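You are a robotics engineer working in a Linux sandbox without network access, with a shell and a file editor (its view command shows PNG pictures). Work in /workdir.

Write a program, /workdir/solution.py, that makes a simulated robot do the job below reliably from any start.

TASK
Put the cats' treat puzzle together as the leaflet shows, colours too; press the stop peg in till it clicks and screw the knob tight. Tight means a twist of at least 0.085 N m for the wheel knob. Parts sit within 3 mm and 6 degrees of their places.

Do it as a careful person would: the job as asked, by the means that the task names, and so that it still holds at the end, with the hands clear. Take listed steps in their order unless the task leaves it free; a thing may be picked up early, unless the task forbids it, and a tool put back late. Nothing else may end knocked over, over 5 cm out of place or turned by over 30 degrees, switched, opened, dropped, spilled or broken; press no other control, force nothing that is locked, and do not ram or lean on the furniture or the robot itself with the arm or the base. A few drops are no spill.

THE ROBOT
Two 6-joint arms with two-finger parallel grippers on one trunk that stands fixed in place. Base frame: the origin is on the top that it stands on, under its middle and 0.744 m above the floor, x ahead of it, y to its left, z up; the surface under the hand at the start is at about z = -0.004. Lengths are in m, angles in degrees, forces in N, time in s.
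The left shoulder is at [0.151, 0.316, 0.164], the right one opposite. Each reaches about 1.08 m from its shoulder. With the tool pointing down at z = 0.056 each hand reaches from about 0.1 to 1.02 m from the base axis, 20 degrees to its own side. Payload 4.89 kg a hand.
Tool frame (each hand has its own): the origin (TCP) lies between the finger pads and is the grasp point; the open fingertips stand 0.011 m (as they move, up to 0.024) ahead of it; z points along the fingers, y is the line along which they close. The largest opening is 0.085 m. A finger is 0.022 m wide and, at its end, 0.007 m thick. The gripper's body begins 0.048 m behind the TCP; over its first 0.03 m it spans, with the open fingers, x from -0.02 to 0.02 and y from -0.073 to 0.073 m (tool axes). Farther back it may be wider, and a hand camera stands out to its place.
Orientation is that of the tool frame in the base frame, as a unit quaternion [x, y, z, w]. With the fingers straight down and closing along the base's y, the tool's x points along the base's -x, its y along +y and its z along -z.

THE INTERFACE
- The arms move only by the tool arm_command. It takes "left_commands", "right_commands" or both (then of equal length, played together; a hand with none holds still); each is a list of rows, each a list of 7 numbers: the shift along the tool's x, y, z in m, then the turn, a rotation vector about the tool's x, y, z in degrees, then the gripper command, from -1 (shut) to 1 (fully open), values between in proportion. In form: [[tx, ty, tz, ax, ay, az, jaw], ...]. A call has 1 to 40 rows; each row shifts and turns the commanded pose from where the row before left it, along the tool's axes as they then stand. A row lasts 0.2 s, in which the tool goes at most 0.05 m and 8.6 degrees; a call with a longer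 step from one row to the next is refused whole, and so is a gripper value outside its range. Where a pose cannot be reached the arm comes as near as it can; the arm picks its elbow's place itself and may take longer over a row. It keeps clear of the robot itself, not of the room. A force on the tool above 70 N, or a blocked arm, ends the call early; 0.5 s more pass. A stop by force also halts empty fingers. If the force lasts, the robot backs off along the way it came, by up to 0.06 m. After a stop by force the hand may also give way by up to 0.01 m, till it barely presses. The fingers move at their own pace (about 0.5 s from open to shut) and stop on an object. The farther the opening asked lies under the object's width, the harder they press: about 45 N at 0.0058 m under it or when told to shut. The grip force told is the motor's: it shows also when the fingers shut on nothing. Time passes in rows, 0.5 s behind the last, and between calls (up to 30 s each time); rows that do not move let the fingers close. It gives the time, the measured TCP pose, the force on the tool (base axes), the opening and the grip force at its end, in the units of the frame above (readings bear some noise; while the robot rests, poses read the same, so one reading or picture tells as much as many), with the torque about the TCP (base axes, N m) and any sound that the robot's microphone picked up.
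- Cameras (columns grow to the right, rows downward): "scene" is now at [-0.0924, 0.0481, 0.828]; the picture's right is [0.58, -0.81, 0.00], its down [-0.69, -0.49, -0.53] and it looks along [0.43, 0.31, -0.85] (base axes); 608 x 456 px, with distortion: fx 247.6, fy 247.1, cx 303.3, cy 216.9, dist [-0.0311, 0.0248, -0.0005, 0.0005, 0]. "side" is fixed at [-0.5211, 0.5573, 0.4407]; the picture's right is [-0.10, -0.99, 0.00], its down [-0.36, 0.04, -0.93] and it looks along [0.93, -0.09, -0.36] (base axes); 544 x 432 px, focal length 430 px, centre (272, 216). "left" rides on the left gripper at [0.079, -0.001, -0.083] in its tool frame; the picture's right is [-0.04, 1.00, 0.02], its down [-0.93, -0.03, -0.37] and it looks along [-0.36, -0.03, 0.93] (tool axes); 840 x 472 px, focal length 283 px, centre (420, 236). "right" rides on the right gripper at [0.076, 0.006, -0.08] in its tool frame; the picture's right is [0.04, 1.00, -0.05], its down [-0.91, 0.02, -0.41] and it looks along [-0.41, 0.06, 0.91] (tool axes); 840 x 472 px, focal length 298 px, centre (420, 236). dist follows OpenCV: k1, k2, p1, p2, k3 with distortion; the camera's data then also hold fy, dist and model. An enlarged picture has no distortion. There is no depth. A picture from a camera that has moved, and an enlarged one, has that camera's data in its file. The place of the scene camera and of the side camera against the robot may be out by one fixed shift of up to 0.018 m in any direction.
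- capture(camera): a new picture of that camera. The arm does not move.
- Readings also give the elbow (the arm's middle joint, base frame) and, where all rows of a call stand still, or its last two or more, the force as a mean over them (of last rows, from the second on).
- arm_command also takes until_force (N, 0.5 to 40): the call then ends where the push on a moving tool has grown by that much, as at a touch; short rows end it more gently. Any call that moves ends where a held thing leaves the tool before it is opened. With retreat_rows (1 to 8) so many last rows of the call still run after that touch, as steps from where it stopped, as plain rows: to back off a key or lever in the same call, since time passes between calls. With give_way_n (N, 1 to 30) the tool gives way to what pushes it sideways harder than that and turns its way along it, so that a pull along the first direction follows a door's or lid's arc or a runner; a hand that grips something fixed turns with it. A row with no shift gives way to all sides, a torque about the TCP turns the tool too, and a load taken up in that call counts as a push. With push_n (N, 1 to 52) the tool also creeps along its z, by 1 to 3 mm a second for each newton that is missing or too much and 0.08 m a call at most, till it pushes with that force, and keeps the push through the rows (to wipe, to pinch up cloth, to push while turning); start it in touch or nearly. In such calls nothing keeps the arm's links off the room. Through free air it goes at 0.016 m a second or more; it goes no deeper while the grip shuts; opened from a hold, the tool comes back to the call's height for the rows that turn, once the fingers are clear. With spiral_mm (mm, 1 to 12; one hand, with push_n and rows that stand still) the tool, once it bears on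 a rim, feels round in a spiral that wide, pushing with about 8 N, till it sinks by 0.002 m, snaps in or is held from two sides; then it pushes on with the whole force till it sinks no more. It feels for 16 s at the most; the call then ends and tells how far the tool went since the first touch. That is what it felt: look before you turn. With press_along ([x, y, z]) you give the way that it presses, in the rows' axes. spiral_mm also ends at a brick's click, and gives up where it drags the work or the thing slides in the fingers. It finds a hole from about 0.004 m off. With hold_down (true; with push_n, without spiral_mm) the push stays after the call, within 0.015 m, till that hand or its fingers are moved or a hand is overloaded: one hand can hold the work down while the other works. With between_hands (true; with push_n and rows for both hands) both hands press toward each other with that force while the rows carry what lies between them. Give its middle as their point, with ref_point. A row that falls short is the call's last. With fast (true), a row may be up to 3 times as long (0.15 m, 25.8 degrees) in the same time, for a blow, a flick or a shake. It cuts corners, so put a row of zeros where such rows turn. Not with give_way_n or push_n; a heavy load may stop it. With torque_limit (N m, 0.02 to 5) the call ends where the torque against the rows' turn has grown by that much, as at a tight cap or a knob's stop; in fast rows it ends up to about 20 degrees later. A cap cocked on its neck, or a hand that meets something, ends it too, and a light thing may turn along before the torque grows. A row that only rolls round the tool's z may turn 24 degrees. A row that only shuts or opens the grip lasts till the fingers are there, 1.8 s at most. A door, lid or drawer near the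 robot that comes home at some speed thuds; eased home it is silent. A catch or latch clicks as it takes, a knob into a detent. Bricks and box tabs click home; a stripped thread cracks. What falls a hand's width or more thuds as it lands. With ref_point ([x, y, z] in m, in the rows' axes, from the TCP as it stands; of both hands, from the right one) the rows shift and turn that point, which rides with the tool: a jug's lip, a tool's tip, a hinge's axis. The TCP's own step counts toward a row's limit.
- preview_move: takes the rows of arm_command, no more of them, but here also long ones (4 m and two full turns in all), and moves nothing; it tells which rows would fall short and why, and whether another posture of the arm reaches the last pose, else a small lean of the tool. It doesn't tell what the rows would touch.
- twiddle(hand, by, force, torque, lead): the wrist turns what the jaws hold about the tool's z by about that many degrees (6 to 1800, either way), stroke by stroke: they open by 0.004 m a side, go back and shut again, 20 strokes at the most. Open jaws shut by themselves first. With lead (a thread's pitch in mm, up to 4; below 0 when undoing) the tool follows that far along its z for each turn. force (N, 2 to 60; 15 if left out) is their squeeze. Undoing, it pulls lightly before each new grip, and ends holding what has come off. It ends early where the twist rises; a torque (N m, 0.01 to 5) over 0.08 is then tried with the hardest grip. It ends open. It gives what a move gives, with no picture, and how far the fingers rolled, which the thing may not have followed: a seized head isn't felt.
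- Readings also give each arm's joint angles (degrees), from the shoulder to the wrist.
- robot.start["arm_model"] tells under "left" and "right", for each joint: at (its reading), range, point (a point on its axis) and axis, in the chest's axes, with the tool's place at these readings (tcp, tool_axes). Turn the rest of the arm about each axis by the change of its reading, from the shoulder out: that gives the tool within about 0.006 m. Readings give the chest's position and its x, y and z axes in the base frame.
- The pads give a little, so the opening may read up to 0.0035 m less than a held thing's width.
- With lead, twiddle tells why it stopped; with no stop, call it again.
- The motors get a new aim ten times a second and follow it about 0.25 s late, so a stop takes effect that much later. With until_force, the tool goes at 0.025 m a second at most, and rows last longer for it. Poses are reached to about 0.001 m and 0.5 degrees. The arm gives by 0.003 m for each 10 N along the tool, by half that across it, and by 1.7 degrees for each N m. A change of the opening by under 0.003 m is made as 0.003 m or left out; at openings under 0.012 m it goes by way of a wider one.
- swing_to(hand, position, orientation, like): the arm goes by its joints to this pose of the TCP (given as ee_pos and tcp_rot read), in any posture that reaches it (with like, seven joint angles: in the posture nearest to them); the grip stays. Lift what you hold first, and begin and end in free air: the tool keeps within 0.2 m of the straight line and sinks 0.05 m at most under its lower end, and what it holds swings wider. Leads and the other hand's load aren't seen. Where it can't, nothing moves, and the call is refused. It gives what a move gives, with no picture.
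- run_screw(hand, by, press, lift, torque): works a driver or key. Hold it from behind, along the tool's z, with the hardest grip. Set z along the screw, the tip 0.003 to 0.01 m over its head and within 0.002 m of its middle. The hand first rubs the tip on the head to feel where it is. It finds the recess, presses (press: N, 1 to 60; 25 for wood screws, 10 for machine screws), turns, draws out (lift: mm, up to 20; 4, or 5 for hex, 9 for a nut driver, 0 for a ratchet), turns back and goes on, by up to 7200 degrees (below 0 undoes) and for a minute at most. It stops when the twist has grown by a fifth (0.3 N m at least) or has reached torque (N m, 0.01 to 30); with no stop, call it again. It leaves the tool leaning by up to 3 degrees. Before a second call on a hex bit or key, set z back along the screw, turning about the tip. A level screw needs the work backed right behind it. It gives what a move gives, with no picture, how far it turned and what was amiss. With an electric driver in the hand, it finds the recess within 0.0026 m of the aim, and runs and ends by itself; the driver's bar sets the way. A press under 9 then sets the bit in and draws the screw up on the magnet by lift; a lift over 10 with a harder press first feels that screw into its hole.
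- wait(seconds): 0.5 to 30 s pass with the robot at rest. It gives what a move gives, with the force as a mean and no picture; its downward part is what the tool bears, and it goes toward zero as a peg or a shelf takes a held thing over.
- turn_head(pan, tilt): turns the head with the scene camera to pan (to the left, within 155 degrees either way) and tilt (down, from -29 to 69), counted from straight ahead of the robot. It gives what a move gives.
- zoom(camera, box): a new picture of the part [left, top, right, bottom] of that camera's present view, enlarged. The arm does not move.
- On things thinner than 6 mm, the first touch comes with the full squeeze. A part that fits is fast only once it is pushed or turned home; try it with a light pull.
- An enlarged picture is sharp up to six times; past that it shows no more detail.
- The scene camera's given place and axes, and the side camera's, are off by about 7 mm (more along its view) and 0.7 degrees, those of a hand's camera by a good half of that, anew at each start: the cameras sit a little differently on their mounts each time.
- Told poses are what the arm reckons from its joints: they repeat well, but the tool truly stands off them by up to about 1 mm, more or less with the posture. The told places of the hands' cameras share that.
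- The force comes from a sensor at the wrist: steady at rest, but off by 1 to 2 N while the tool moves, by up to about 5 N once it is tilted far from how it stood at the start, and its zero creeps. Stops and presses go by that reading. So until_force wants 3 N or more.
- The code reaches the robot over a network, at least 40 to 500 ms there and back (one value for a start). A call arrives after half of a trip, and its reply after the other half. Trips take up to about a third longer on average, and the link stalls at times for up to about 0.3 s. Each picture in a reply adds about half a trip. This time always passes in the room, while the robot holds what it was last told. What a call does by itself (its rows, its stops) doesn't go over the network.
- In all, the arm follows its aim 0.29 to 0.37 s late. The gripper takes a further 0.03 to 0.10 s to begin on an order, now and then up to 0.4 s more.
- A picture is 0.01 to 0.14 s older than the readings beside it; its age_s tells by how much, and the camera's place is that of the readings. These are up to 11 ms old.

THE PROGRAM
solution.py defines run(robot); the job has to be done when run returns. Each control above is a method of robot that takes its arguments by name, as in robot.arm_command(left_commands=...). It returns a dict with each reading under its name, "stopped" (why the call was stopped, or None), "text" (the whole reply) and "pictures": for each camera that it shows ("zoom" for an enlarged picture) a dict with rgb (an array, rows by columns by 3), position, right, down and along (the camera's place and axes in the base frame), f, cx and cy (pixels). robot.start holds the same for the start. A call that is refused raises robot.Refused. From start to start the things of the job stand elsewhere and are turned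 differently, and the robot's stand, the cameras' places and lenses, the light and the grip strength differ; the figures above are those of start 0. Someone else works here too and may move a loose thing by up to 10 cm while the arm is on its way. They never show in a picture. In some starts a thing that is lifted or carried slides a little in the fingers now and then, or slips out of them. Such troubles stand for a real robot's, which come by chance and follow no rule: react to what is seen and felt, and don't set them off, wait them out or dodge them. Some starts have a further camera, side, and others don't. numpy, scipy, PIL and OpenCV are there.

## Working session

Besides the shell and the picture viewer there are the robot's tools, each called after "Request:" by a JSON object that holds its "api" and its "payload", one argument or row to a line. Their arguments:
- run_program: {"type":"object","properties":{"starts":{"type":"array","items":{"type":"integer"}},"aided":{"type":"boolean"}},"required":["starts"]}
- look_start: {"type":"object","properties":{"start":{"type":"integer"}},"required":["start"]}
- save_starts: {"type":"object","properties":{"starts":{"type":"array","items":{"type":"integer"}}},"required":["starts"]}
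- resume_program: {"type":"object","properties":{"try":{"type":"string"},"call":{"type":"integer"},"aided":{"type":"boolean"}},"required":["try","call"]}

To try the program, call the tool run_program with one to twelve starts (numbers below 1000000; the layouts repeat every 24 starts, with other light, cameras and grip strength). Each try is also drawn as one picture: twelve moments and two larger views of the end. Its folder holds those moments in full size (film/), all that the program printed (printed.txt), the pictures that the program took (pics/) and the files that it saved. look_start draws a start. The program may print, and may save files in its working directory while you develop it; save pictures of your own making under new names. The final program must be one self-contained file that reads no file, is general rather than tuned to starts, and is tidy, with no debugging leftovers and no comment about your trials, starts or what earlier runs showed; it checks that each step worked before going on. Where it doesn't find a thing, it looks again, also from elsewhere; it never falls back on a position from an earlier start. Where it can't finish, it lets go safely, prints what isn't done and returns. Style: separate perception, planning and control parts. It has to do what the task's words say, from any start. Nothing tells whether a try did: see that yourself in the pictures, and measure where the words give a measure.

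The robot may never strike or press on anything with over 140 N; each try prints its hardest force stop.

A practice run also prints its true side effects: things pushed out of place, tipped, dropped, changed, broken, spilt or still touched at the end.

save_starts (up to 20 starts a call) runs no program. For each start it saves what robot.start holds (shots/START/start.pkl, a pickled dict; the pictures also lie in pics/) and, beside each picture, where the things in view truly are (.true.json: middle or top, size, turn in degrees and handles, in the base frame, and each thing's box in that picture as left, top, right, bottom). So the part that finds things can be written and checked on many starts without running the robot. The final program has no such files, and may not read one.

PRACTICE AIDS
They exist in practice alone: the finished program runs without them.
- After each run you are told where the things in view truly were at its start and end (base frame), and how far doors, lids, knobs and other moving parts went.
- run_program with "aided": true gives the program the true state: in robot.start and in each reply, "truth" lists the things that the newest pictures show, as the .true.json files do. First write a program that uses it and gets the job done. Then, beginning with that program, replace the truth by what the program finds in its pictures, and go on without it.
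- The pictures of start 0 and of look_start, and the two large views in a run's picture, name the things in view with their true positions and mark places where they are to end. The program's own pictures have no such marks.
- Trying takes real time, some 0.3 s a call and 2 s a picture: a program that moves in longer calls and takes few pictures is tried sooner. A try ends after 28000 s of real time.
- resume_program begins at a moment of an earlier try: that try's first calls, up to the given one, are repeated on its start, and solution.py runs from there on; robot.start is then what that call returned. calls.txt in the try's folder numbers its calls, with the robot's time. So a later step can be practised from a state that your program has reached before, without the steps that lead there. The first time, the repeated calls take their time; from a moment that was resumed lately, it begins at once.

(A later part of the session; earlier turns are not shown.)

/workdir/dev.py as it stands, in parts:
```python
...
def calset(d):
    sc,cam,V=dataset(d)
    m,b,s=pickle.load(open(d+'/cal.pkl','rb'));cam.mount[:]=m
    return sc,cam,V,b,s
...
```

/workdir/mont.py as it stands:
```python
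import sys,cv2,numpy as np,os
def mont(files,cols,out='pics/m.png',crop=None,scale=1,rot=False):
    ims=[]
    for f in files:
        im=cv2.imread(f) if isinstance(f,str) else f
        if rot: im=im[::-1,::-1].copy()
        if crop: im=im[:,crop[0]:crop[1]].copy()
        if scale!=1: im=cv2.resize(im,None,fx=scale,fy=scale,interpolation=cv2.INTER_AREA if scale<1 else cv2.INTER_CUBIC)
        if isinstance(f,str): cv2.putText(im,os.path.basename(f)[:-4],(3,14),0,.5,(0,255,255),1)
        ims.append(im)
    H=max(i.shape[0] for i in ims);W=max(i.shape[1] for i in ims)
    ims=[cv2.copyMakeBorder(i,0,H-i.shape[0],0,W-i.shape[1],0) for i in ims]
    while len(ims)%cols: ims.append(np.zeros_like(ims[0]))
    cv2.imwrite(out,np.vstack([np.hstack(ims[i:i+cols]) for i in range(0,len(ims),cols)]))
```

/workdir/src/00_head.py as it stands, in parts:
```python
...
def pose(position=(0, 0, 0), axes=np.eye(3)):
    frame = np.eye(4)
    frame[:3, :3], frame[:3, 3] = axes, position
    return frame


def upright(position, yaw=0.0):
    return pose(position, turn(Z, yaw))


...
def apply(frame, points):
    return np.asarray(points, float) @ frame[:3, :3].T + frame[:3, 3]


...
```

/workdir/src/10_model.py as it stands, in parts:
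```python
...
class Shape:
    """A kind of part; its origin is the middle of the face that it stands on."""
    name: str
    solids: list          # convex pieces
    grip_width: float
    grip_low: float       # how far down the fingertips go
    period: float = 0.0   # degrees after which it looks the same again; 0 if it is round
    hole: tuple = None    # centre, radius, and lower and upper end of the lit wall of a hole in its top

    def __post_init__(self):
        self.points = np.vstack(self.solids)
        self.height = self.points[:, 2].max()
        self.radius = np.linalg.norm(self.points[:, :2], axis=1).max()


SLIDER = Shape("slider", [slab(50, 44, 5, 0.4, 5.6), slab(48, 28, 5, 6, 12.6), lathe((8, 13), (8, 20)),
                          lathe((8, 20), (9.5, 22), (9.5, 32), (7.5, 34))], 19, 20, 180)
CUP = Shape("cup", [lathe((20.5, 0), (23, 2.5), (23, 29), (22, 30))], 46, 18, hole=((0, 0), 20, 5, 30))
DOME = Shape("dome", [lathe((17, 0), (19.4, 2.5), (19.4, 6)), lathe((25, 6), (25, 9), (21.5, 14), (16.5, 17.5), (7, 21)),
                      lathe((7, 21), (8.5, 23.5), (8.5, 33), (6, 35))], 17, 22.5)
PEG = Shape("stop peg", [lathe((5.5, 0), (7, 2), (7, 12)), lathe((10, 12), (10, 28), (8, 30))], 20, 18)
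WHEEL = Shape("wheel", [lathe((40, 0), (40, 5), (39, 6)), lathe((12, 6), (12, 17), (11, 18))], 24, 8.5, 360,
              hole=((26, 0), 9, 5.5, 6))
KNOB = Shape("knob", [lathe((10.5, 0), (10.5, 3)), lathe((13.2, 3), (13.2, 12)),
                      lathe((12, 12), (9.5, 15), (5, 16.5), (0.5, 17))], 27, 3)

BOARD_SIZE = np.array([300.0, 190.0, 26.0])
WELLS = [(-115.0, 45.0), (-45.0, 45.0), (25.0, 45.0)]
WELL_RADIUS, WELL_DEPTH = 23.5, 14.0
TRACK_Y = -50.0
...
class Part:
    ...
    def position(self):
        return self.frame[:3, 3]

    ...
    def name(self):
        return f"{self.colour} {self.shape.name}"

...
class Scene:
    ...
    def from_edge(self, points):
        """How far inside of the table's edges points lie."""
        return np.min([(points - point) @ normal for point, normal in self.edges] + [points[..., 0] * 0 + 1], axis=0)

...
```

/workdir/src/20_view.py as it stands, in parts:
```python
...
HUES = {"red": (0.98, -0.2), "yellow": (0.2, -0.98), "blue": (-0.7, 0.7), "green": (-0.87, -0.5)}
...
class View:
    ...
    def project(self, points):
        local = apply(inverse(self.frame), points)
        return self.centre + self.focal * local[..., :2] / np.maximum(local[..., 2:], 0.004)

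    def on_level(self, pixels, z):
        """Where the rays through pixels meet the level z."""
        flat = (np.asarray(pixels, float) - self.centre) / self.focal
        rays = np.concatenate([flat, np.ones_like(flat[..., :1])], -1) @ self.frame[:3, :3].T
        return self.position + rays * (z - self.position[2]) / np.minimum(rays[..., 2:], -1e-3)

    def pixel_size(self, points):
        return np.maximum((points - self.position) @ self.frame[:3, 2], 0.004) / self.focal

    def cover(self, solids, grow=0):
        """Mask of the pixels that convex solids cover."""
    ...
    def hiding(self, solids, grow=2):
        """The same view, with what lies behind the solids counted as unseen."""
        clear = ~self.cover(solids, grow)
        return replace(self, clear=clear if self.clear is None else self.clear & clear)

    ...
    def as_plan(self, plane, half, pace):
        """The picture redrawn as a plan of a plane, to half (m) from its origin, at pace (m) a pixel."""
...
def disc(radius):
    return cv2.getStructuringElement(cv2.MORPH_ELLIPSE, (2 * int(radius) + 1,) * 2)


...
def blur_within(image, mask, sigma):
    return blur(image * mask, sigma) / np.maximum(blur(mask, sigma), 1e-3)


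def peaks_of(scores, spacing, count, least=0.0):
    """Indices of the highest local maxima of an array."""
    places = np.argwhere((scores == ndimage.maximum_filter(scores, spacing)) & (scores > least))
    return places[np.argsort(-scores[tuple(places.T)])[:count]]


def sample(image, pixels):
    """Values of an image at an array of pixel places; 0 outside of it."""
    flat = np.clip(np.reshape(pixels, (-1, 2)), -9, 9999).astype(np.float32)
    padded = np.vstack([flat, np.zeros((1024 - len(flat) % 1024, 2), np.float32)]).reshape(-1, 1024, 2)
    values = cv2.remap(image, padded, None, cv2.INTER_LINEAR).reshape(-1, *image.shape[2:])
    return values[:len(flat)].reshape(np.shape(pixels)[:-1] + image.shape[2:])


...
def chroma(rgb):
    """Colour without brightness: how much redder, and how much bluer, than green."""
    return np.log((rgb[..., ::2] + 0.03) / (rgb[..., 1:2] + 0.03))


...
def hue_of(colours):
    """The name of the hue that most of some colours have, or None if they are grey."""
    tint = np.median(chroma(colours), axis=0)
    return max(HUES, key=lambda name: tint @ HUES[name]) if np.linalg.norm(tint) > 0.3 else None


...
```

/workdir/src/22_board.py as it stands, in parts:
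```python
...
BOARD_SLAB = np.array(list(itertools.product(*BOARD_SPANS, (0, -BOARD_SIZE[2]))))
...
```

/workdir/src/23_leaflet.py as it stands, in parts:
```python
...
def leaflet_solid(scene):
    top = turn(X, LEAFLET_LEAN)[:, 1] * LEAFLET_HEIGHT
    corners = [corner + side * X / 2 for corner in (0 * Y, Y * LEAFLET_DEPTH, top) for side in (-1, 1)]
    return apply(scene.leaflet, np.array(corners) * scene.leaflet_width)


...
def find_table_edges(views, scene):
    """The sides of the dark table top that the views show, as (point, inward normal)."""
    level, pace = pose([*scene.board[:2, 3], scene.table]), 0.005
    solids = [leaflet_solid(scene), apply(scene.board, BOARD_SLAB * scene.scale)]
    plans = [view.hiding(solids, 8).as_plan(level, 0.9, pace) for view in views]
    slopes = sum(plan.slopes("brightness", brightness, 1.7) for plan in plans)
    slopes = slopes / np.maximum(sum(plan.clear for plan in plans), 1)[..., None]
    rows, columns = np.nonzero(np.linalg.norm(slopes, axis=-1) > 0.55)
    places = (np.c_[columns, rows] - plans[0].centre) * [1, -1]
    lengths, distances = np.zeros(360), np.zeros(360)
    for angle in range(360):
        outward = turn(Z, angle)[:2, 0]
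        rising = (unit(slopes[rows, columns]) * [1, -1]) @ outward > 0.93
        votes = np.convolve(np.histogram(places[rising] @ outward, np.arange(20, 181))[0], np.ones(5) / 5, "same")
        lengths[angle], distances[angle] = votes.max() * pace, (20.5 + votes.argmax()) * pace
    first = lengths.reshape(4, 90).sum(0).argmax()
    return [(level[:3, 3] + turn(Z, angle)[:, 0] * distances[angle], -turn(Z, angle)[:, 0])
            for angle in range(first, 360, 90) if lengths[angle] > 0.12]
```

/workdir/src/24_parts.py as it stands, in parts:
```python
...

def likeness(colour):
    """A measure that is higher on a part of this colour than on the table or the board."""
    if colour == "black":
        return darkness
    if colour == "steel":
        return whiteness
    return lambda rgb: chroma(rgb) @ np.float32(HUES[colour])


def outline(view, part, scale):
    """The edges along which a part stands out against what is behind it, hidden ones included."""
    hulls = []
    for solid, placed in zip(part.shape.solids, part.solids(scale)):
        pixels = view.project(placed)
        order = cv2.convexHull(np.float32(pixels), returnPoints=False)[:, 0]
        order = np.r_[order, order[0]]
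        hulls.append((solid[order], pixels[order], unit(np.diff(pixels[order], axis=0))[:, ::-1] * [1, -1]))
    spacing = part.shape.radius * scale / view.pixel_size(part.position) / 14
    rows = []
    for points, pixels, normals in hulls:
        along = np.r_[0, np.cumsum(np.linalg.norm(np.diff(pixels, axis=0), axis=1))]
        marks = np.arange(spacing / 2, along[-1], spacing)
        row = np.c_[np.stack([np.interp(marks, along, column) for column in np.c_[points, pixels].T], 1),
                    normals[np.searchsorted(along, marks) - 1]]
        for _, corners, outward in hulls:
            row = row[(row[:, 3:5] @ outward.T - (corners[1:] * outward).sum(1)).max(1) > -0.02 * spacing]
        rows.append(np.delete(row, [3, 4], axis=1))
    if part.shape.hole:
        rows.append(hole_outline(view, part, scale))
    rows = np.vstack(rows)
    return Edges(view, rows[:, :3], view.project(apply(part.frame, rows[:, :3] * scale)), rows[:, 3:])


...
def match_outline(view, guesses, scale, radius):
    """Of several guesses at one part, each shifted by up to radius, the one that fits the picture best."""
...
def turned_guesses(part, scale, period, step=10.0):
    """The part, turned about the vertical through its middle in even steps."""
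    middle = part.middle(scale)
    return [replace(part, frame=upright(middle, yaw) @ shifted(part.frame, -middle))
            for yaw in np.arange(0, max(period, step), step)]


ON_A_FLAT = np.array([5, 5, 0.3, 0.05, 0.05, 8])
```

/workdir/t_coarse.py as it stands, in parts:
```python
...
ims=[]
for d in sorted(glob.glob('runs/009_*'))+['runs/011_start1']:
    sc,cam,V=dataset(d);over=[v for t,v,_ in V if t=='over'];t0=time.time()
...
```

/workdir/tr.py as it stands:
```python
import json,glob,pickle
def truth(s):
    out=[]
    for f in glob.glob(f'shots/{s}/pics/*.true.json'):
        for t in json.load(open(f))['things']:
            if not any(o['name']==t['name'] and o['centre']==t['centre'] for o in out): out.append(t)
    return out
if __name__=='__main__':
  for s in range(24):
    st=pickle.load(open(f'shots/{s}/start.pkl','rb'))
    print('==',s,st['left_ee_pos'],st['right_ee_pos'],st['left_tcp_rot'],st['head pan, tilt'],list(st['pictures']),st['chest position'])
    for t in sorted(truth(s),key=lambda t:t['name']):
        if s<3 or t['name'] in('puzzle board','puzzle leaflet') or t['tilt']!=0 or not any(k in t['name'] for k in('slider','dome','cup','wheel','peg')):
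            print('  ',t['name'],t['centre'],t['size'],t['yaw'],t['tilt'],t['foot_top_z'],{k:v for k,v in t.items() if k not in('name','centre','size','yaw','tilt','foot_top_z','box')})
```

View /workdir/pics/m.png

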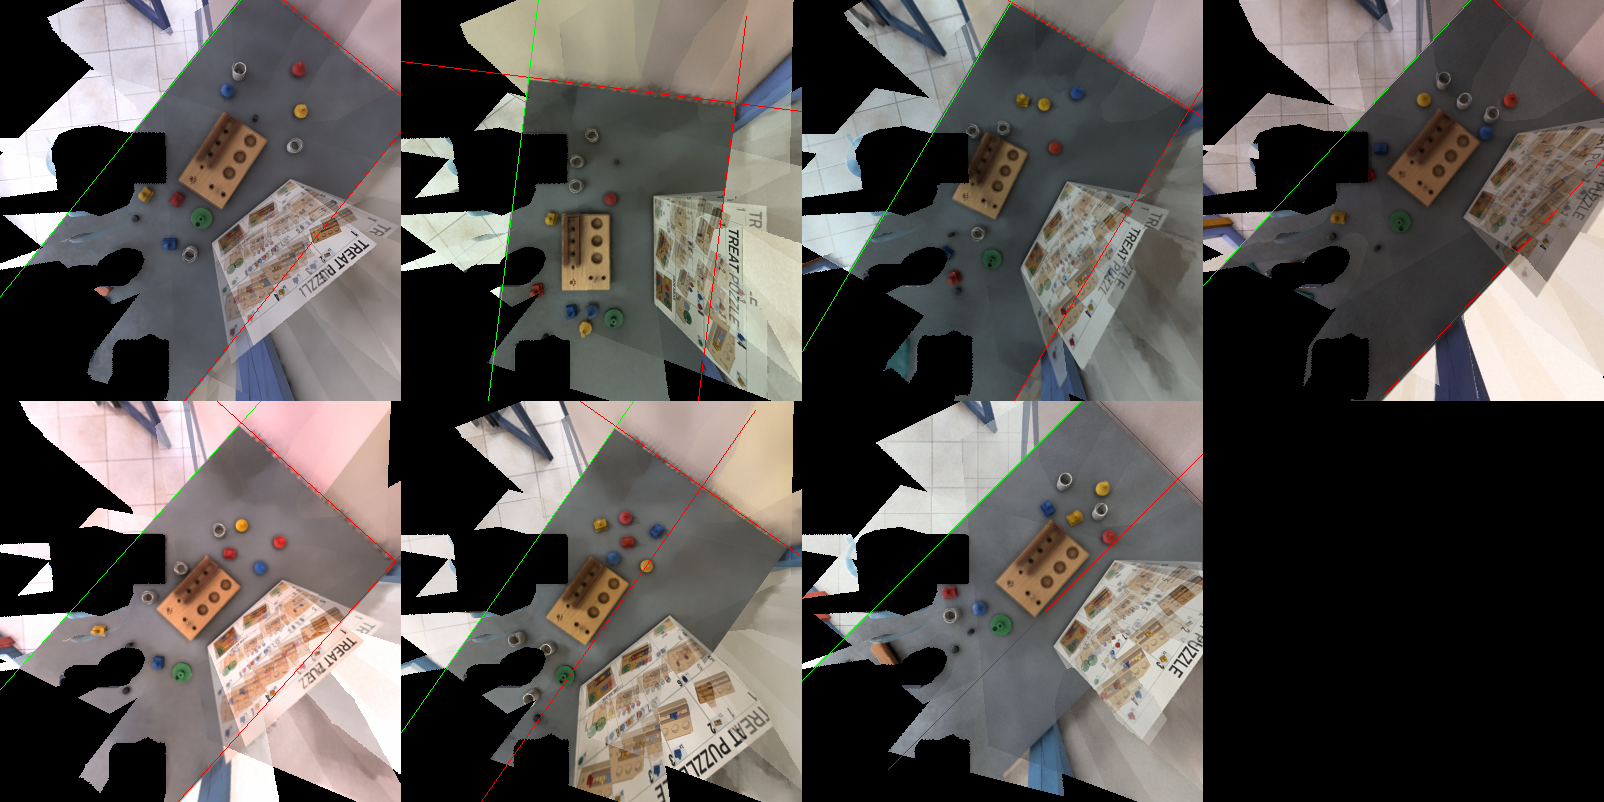

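```bash
cd /workdir && python3 - <<'E'
s=open('/workdir/src/23_leaflet.py').read()
s=s.replace('''    lengths, distances = np.zeros''','''    standing = (np.vstack([solids[0][:2], solids[1]]) - level[:3, 3])[:, :2] / pace
    lengths, distances = np.zeros''').replace('''@ outward > 0.93
''','''@ outward > 0.93
        rising &= places @ outward > (standing @ outward).max() + 8
''')
open('/workdir/src/23_leaflet.py','w').write(s)
s=open('/workdir/src/10_model.py').read()
s=s.replace('''of a hole in its top
''','''of a hole in its top
    bare: int = 0         # how many of its lowest pieces do not have its colour
''').replace('(8, 30))], 20, 18)','(8, 30))], 20, 19.5, bare=1)').replace('WELL_DEPTH = 23.5, 14.0','WELL_DEPTH = 23.5, 12.0')
s=s.replace('''
BOARD_SIZE =''','''SHAPES = {"red": (SLIDER, DOME), "yellow": (SLIDER, DOME), "blue": (SLIDER, DOME), "green": (WHEEL,),
          "steel": (CUP,), "black": (PEG, KNOB)}

BOARD_SIZE =''')
open('/workdir/src/10_model.py','w').write(s)
s=open('/workdir/src/24_parts.py').read()
s=s.replace('''    for solid, placed in zip(part.shape.solids, part.solids(scale)):
        pixels = view.project(placed)
''','''    for solid in part.shape.solids[part.shape.bare:]:
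        pixels = view.project(apply(part.frame, solid * scale))
''')
s=s.replace('''ON_A_FLAT = np.array([5, 5, 0.3, 0.05, 0.05, 8])


''','''def colours_on(view, part, scale):
    """The colours that a view shows on a part, and those just round it."""
    solids = part.solids(scale)[part.shape.bare:]
    margin = max(1, int(0.0015 / view.pixel_size(part.position)))
    around = view.cover(solids, 3 * margin) & ~view.cover(solids, margin)
    return view.image[view.cover(solids) & view.clear], view.image[around & view.clear]


def has_its_colour(view, part, scale):
    inside, around = colours_on(view, part, scale)
    if min(len(inside), len(around)) < 12:
        return False
    measure = likeness(part.colour)
    contrast = measure(inside).mean() - measure(around).mean()
    has_its_colour.last = (np.median(chroma(inside), axis=0), contrast)  # DEV
    if part.colour in HUES:
        return hue_of(inside) == part.colour and contrast > 0.2
    return hue_of(inside) is None and contrast > 0.05


def spot_parts(view, scene, kinds):
    """Likely places in a wide view for upright parts of the given (shape, colour) kinds, the likeliest first."""
    scale, level = scene.scale, scene.table + 0.012
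    view = view.hiding([leaflet_solid(scene)] + [solid for part in scene.parts for solid in part.solids(scale)])
    plan = view.as_plan(pose([*view.position[:2], level]), min(0.7, 1.6 * (view.position[2] - level)), 0.003)
    places = plan.on_level(np.dstack(np.indices(plan.size)[::-1]), level)
    board = sample(np.float32(view.cover([apply(scene.board, BOARD_SLAB * scale)], 2)), view.project(places)) > 0
    grounds = [(plan.clear & ~board & (scene.from_edge(places) > 0.01), scene.table)]
    spots = []
    for colour, (ground, height) in itertools.product(dict.fromkeys(colour for _, colour in kinds), grounds):
        values = likeness(colour)(plan.image)
        size = 2.0 if colour == "black" else 5.0
        response = (blur_within(values, ground, size) - blur_within(values, ground, 3 * size)) * ground
        for row, column in peaks_of(response, 13, 8, 0.06):
            ray = view.project(places[row, column])
            guesses = []
            for shape in (shape for shape in SHAPES[colour] if (shape, colour) in kinds):
                middle = view.on_level(ray, height + 0.4 * shape.height * scale)
                part = Part(shape, colour, upright([*middle[:2], height]))
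                guesses.append(match_outline(view, turned_guesses(part, scale, shape.period, 15), scale, 0.012))
            best = max(guesses, key=lambda part: part.score)
            if best.score > 0.25 and has_its_colour(view, best, scale):
                spots.append(best)
    return sorted(spots, key=lambda part: -part.score)


''').replace('''def likeness''','''ON_A_FLAT = np.array([5, 5, 0.3, 0.05, 0.05, 8])


def likeness''')
open('/workdir/src/24_parts.py','w').write(s)
E
cat > t_spot.py <<'E'
from dev import *
import time,collections
KINDS=[(s,c) for c in SHAPES for s in SHAPES[c]]
tint=collections.defaultdict(list)
for d in sorted(glob.glob('runs/009_*')):
    sc,cam,V,b,s=calset(d);over=[v for t,v,_ in V if t=='over']
    S=replace(sc,parts=[],board=b,scale=s,table=b[2,3]-26*s);S.edges=find_table_edges(over,S)
    hit=collections.defaultdict(list);fp=[];t0=time.time();n=0
    for t,v,_ in V:
        if t.startswith('part'):
            p=min([p for p in sc.parts if t=='part '+p.name],key=lambda p:np.linalg.norm(v.project(p.position)-[420,236]))
            ok=has_its_colour(v,p,s);tint[p.colour].append(np.r_[has_its_colour.last[0],has_its_colour.last[1],ok])
        if t not in('over','survey'): continue
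        n+=1
        for q in spot_parts(v,S,KINDS):
            p=min(sc.parts,key=lambda p:np.linalg.norm(p.position-q.position))
            if np.linalg.norm(p.position-q.position)<.012 and p.colour==q.colour: hit[p].append(q.score)
            else: fp.append('%s%.2f(%.2f,%.2f)'%(q.colour[:3],q.score,*q.position[:2]))
    print(d,len(S.edges),'%.1fs/view'%((time.time()-t0)/n),' '.join('%s%s:%d/%.2f'%(p.colour[0],p.shape.name[:2],len(hit[p]),max(hit[p]+[0])) for p in sc.parts));print('   FP',' '.join(fp))
for c,v in tint.items(): print(c,np.min(v,0),np.max(v,0))
E
python3 t_spot.py
```

```text
runs/009_start0 3 1.0s/view bsl:6/0.67 scu:0/0.00 bdo:2/0.68 ysl:4/0.73 scu:2/0.78 ydo:1/0.76 rsl:6/0.77 scu:1/0.42 rdo:2/0.79 gwh:6/0.67 bst:3/0.80 bkn:4/0.71
   FP bla0.62(0.25,0.03) bla0.36(0.21,0.08) bla0.33(0.24,0.28) bla0.29(-0.14,0.12) bla0.25(-0.19,0.11) bla0.58(0.45,0.77) bla0.46(0.25,0.04) bla0.45(0.68,0.46) bla0.27(0.22,0.09) bla0.51(0.67,0.47) bla0.47(0.27,0.04) bla0.43(0.45,0.77) bla0.39(0.29,0.16) bla0.27(0.22,0.09) bla0.30(0.22,0.08) bla0.47(0.25,0.04) bla0.43(0.22,0.07) red0.34(-0.08,-0.09)
runs/009_start10 3 1.0s/view rsl:4/0.73 scu:0/0.00 rdo:6/0.78 bsl:3/0.65 scu:0/0.00 bdo:4/0.64 ysl:4/0.78 scu:2/0.71 ydo:3/0.73 gwh:2/0.51 bst:4/0.80 bkn:3/0.64
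   FP bla0.57(0.26,-0.20) bla0.55(0.21,-0.17) bla0.51(0.20,0.31) bla0.41(0.25,-0.21) bla0.36(0.24,0.20) bla0.51(0.27,0.50) bla0.46(0.27,0.21) bla0.40(0.24,0.32) bla0.33(0.28,-0.16) bla0.63(0.20,0.31) bla0.58(0.26,0.51) bla0.39(0.26,0.21) bla0.26(0.17,0.40) bla0.52(0.20,0.31) bla0.33(0.14,0.18) bla0.27(0.27,0.21) bla0.60(0.20,0.33) bla0.55(0.26,0.54) bla0.27(0.28,-0.16) bla0.53(0.21,0.43) bla0.50(0.20,0.32) bla0.49(0.27,0.53) bla0.26(0.24,-0.22)
runs/009_start12 3 1.0s/view bsl:4/0.57 scu:0/0.00 bdo:2/0.70 ysl:2/0.79 scu:0/0.00 ydo:3/0.82 rsl:4/0.76 scu:0/0.00 rdo:5/0.80 gwh:6/0.63 bst:4/0.77 bkn:3/0.71
   FP bla0.67(0.20,0.11) bla0.43(0.21,0.50) bla0.30(-0.16,0.13) bla0.57(0.41,0.63) bla0.53(0.31,0.53) bla0.53(0.19,0.52) bla0.44(0.21,0.12) bla0.43(0.31,0.50) bla0.38(0.22,0.51) bla0.62(0.30,0.54) bla0.50(0.20,0.50) bla0.28(-0.23,-0.06) bla0.44(0.40,0.62) yel0.31(0.38,0.63) bla0.31(0.49,0.43) bla0.56(0.20,0.13) bla0.42(-0.09,-0.24) bla0.42(-0.12,-0.19) bla0.38(0.11,0.02) bla0.37(-0.11,-0.22) bla0.48(-0.13,-0.20) bla0.44(0.20,0.50) red0.36(-0.11,-0.25) yel0.32(-0.11,-0.25)
runs/009_start2 3 1.0s/view bsl:5/0.69 scu:1/0.65 bdo:4/0.69 ysl:4/0.73 scu:0/0.00 ydo:3/0.80 rsl:3/0.44 scu:1/0.39 rdo:2/0.81 gwh:6/0.67 bst:5/0.77 bkn:5/0.63
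   FP bla0.42(-0.17,0.12) bla0.39(0.22,0.43) bla0.33(-0.14,0.13) bla0.67(0.55,0.65) bla0.63(0.46,0.74) bla0.61(0.65,0.60) bla0.44(0.64,0.55) bla0.40(0.59,0.50) bla0.65(0.65,0.60) bla0.45(0.54,0.65) bla0.42(0.45,0.72) bla0.30(-0.22,-0.03) bla0.29(-0.10,0.01) bla0.38(0.71,0.61) bla0.31(0.08,0.17) bla0.53(-0.04,-0.06) red0.30(-0.09,-0.06)
runs/009_start5 3 1.1s/view rsl:6/0.75 scu:0/0.00 rdo:4/0.81 ysl:3/0.71 scu:1/0.47 ydo:3/0.81 bsl:5/0.67 scu:0/0.00 bdo:4/0.71 gwh:5/0.64 bst:4/0.72 bkn:3/0.77
   FP bla0.58(0.09,0.27) bla0.51(0.26,0.37) bla0.39(0.37,0.52) bla0.36(0.15,0.04) bla0.31(-0.17,0.12) bla0.59(0.38,0.53) bla0.49(0.24,0.35) bla0.46(1.01,0.46) bla0.41(0.49,0.53) bla0.39(0.29,0.12) bla0.38(0.41,0.25) bla0.31(0.44,0.52) bla0.64(0.09,0.27) bla0.60(0.38,0.54) bla0.43(0.24,0.35) bla0.43(-0.07,0.13) bla0.38(-0.24,-0.07) bla0.69(0.38,0.55) bla0.60(0.10,0.28) bla0.33(0.82,0.62) bla0.31(-0.06,0.13) ste0.28(0.45,0.48) bla0.60(0.09,0.29) bla0.47(0.23,0.38) bla0.54(0.23,0.40) bla0.40(0.10,0.28) bla0.35(0.24,0.35) ste0.29(0.38,0.45)
runs/009_start7 3 1.2s/view bsl:4/0.69 scu:0/0.00 bdo:6/0.68 ysl:5/0.79 scu:0/0.00 ydo:5/0.76 rsl:6/0.78 scu:0/0.00 rdo:4/0.79 gwh:5/0.63 bkn:3/0.77 bst:0/0.00
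   FP bla0.69(-0.04,0.10) bla0.45(0.53,0.51) bla0.30(0.43,0.56) bla0.29(-0.16,0.12) bla0.48(0.53,0.51) bla0.40(0.43,0.57) bla0.37(0.27,0.11) bla0.35(0.34,0.21) bla0.33(0.49,0.51) bla0.32(0.41,0.30) bla0.55(-0.04,0.10) bla0.53(0.01,-0.13) bla0.40(0.05,-0.10) bla0.46(0.54,0.51) bla0.43(-0.03,0.12) bla0.30(0.38,0.55) bla0.29(0.46,0.36) bla0.26(0.36,0.40) bla0.59(0.01,-0.13) bla0.57(0.08,0.07) bla0.25(0.36,0.39) bla0.59(0.02,-0.14) red0.32(-0.14,-0.31)
black [ 0.    -0.029  0.282  1.   ] [0.066 0.068 0.499 1.   ]
yellow [ 0.189 -1.526  0.904  1.   ] [ 0.311 -0.955  1.494  1.   ]
blue [-0.446  0.353  0.422  1.   ] [-0.304  0.556  0.602  1.   ]
steel [ 0.024 -0.143 -0.004  0.   ] [0.098 0.    0.367 1.   ]
red [ 0.901 -0.418  0.867  1.   ] [ 1.011 -0.03   1.008  1.   ]
green [-0.666 -0.446  0.519  1.   ] [-0.452 -0.346  0.748  1.   ]
```

```bash
cd /workdir && python3 - <<'E'
s=open('/workdir/src/24_parts.py').read()
s=s.replace('''        size = 2.0 if''','''        if colour == "steel":
            values = cv2.morphologyEx(np.where(ground, values, values.min()), cv2.MORPH_CLOSE, disc(8))
        size = 2.0 if''').replace('contrast = measure(inside).mean() - measure(around).mean()','contrast = np.percentile(measure(inside), 75) - np.median(measure(around))').replace('contrast > 0.05','contrast > 0.1').replace('15), scale, 0.012))','15), scale, 0.016))')
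open('/workdir/src/24_parts.py','w').write(s)
s=open('/workdir/t_spot.py').read()
s=s.replace("spot_parts(v,S,KINDS)","spot_parts(v,S,[(CUP,'steel')])+spot_parts(v,replace(S,parts=[p for p in sc.parts if p.colour!='black']),KINDS[-2:])").replace("for p in sc.parts));","for p in sc.parts if p.colour not in HUES));")
open('/workdir/t_spot.py','w').write(s)
E
python3 t_spot.py
```

```text
runs/009_start0 3 0.3s/view scu:6/0.85 scu:5/0.85 scu:2/0.78 bst:3/0.80 bkn:4/0.71
   FP bla0.41(0.42,0.25) bla0.34(0.54,0.43) bla0.32(0.52,0.41) bla0.31(-0.13,0.13) bla0.25(-0.18,0.12) bla0.30(0.41,0.24) bla0.29(0.47,0.33) bla0.35(0.44,0.29) bla0.35(0.47,0.33) bla0.34(0.42,0.26) bla0.26(-0.05,-0.11) bla0.28(-0.23,0.01)
runs/009_start10 3 0.3s/view scu:4/0.82 scu:5/0.74 scu:6/0.79 bst:6/0.80 bkn:3/0.64
   FP bla0.50(0.34,-0.04) bla0.44(0.26,0.21) bla0.38(0.24,0.20) bla0.26(0.24,0.32) bla0.46(0.27,0.21) bla0.41(0.34,0.18) bla0.28(0.28,-0.16) bla0.26(0.24,0.32) bla0.26(0.36,0.25) bla0.47(0.34,0.08) bla0.39(0.26,0.21) bla0.38(0.18,0.20) bla0.31(0.20,0.21) bla0.27(0.27,0.21) ste0.28(0.26,0.53) bla0.42(0.34,0.01) bla0.38(0.35,-0.07)
runs/009_start12 3 0.3s/view scu:3/0.80 scu:4/0.78 scu:6/0.79 bst:4/0.77 bkn:4/0.71
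   FP bla0.45(0.34,0.30) bla0.30(-0.16,0.13) bla0.27(0.21,0.50) bla0.28(0.50,0.62) bla0.27(0.41,0.63) bla0.34(0.32,0.49) bla0.33(0.26,0.52) bla0.28(-0.23,-0.06) bla0.38(0.35,0.31) bla0.42(-0.09,-0.24) bla0.42(-0.13,-0.18) bla0.42(0.28,0.19) bla0.40(0.33,0.29) ste0.35(0.31,0.54) bla0.48(-0.13,-0.20)
runs/009_start2 3 0.3s/view scu:2/0.69 scu:1/0.70 scu:3/0.75 bst:5/0.77 bkn:5/0.63
   FP bla0.43(-0.16,0.12) bla0.33(-0.14,0.13) bla0.35(0.49,0.32) bla0.34(0.57,0.42) bla0.33(0.36,0.25) bla0.33(0.25,0.33) bla0.28(0.60,0.51) bla0.30(-0.22,-0.03) bla0.29(-0.10,0.01) bla0.26(-0.21,0.22) ste0.28(0.65,0.60) bla0.35(0.42,0.25) ste0.27(-0.17,-0.07) bla0.53(-0.04,-0.06)
runs/009_start5 3 0.3s/view scu:4/0.74 scu:4/0.73 scu:5/0.68 bst:4/0.72 bkn:3/0.77
   FP bla0.43(0.41,0.24) bla0.33(0.26,0.37) bla0.32(-0.17,0.12) bla0.46(1.01,0.46) bla0.39(0.29,0.12) bla0.38(0.41,0.25) bla0.31(0.26,0.37) bla0.30(0.45,0.33) bla0.27(0.49,0.53) bla0.41(0.29,0.11) bla0.40(0.42,0.25) bla0.38(-0.24,-0.07) bla0.30(0.24,0.35) bla0.30(0.26,0.38) bla0.28(-0.19,0.21) bla0.42(0.37,0.20) bla0.37(0.29,0.11) bla0.33(0.82,0.62) bla0.25(-0.07,0.14) ste0.32(0.22,0.41) bla0.39(0.29,0.10) bla0.30(0.13,0.25)
runs/009_start7 3 0.3s/view scu:2/0.61 scu:1/0.61 scu:4/0.81 bkn:3/0.77 bst:0/0.00
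   FP bla0.29(-0.16,0.12) bla0.28(0.32,0.54) bla0.27(0.43,0.47) bla0.37(0.27,0.11) bla0.35(0.34,0.21) bla0.34(0.55,0.52) bla0.32(0.41,0.30) bla0.32(0.42,0.57) bla0.29(0.44,0.48) bla0.28(0.33,0.55) ste0.31(-0.04,0.10) bla0.26(0.44,0.48) bla0.35(0.40,0.29) bla0.33(0.37,0.25) bla0.32(0.26,0.10) bla0.30(0.36,0.40) bla0.26(0.42,0.57) bla0.27(0.35,0.40) bla0.26(0.35,0.40)
black [ 0.    -0.029  0.465  1.   ] [0.066 0.068 0.654 1.   ]
yellow [ 0.189 -1.526  1.008  1.   ] [ 0.311 -0.955  1.702  1.   ]
blue [-0.446  0.353  0.494  1.   ] [-0.304  0.556  0.698  1.   ]
steel [ 0.024 -0.143  0.37   1.   ] [0.098 0.    0.821 1.   ]
red [ 0.901 -0.418  0.964  1.   ] [ 1.011 -0.03   1.165  1.   ]
green [-0.666 -0.446  0.604  1.   ] [-0.452 -0.346  0.846  1.   ]
```

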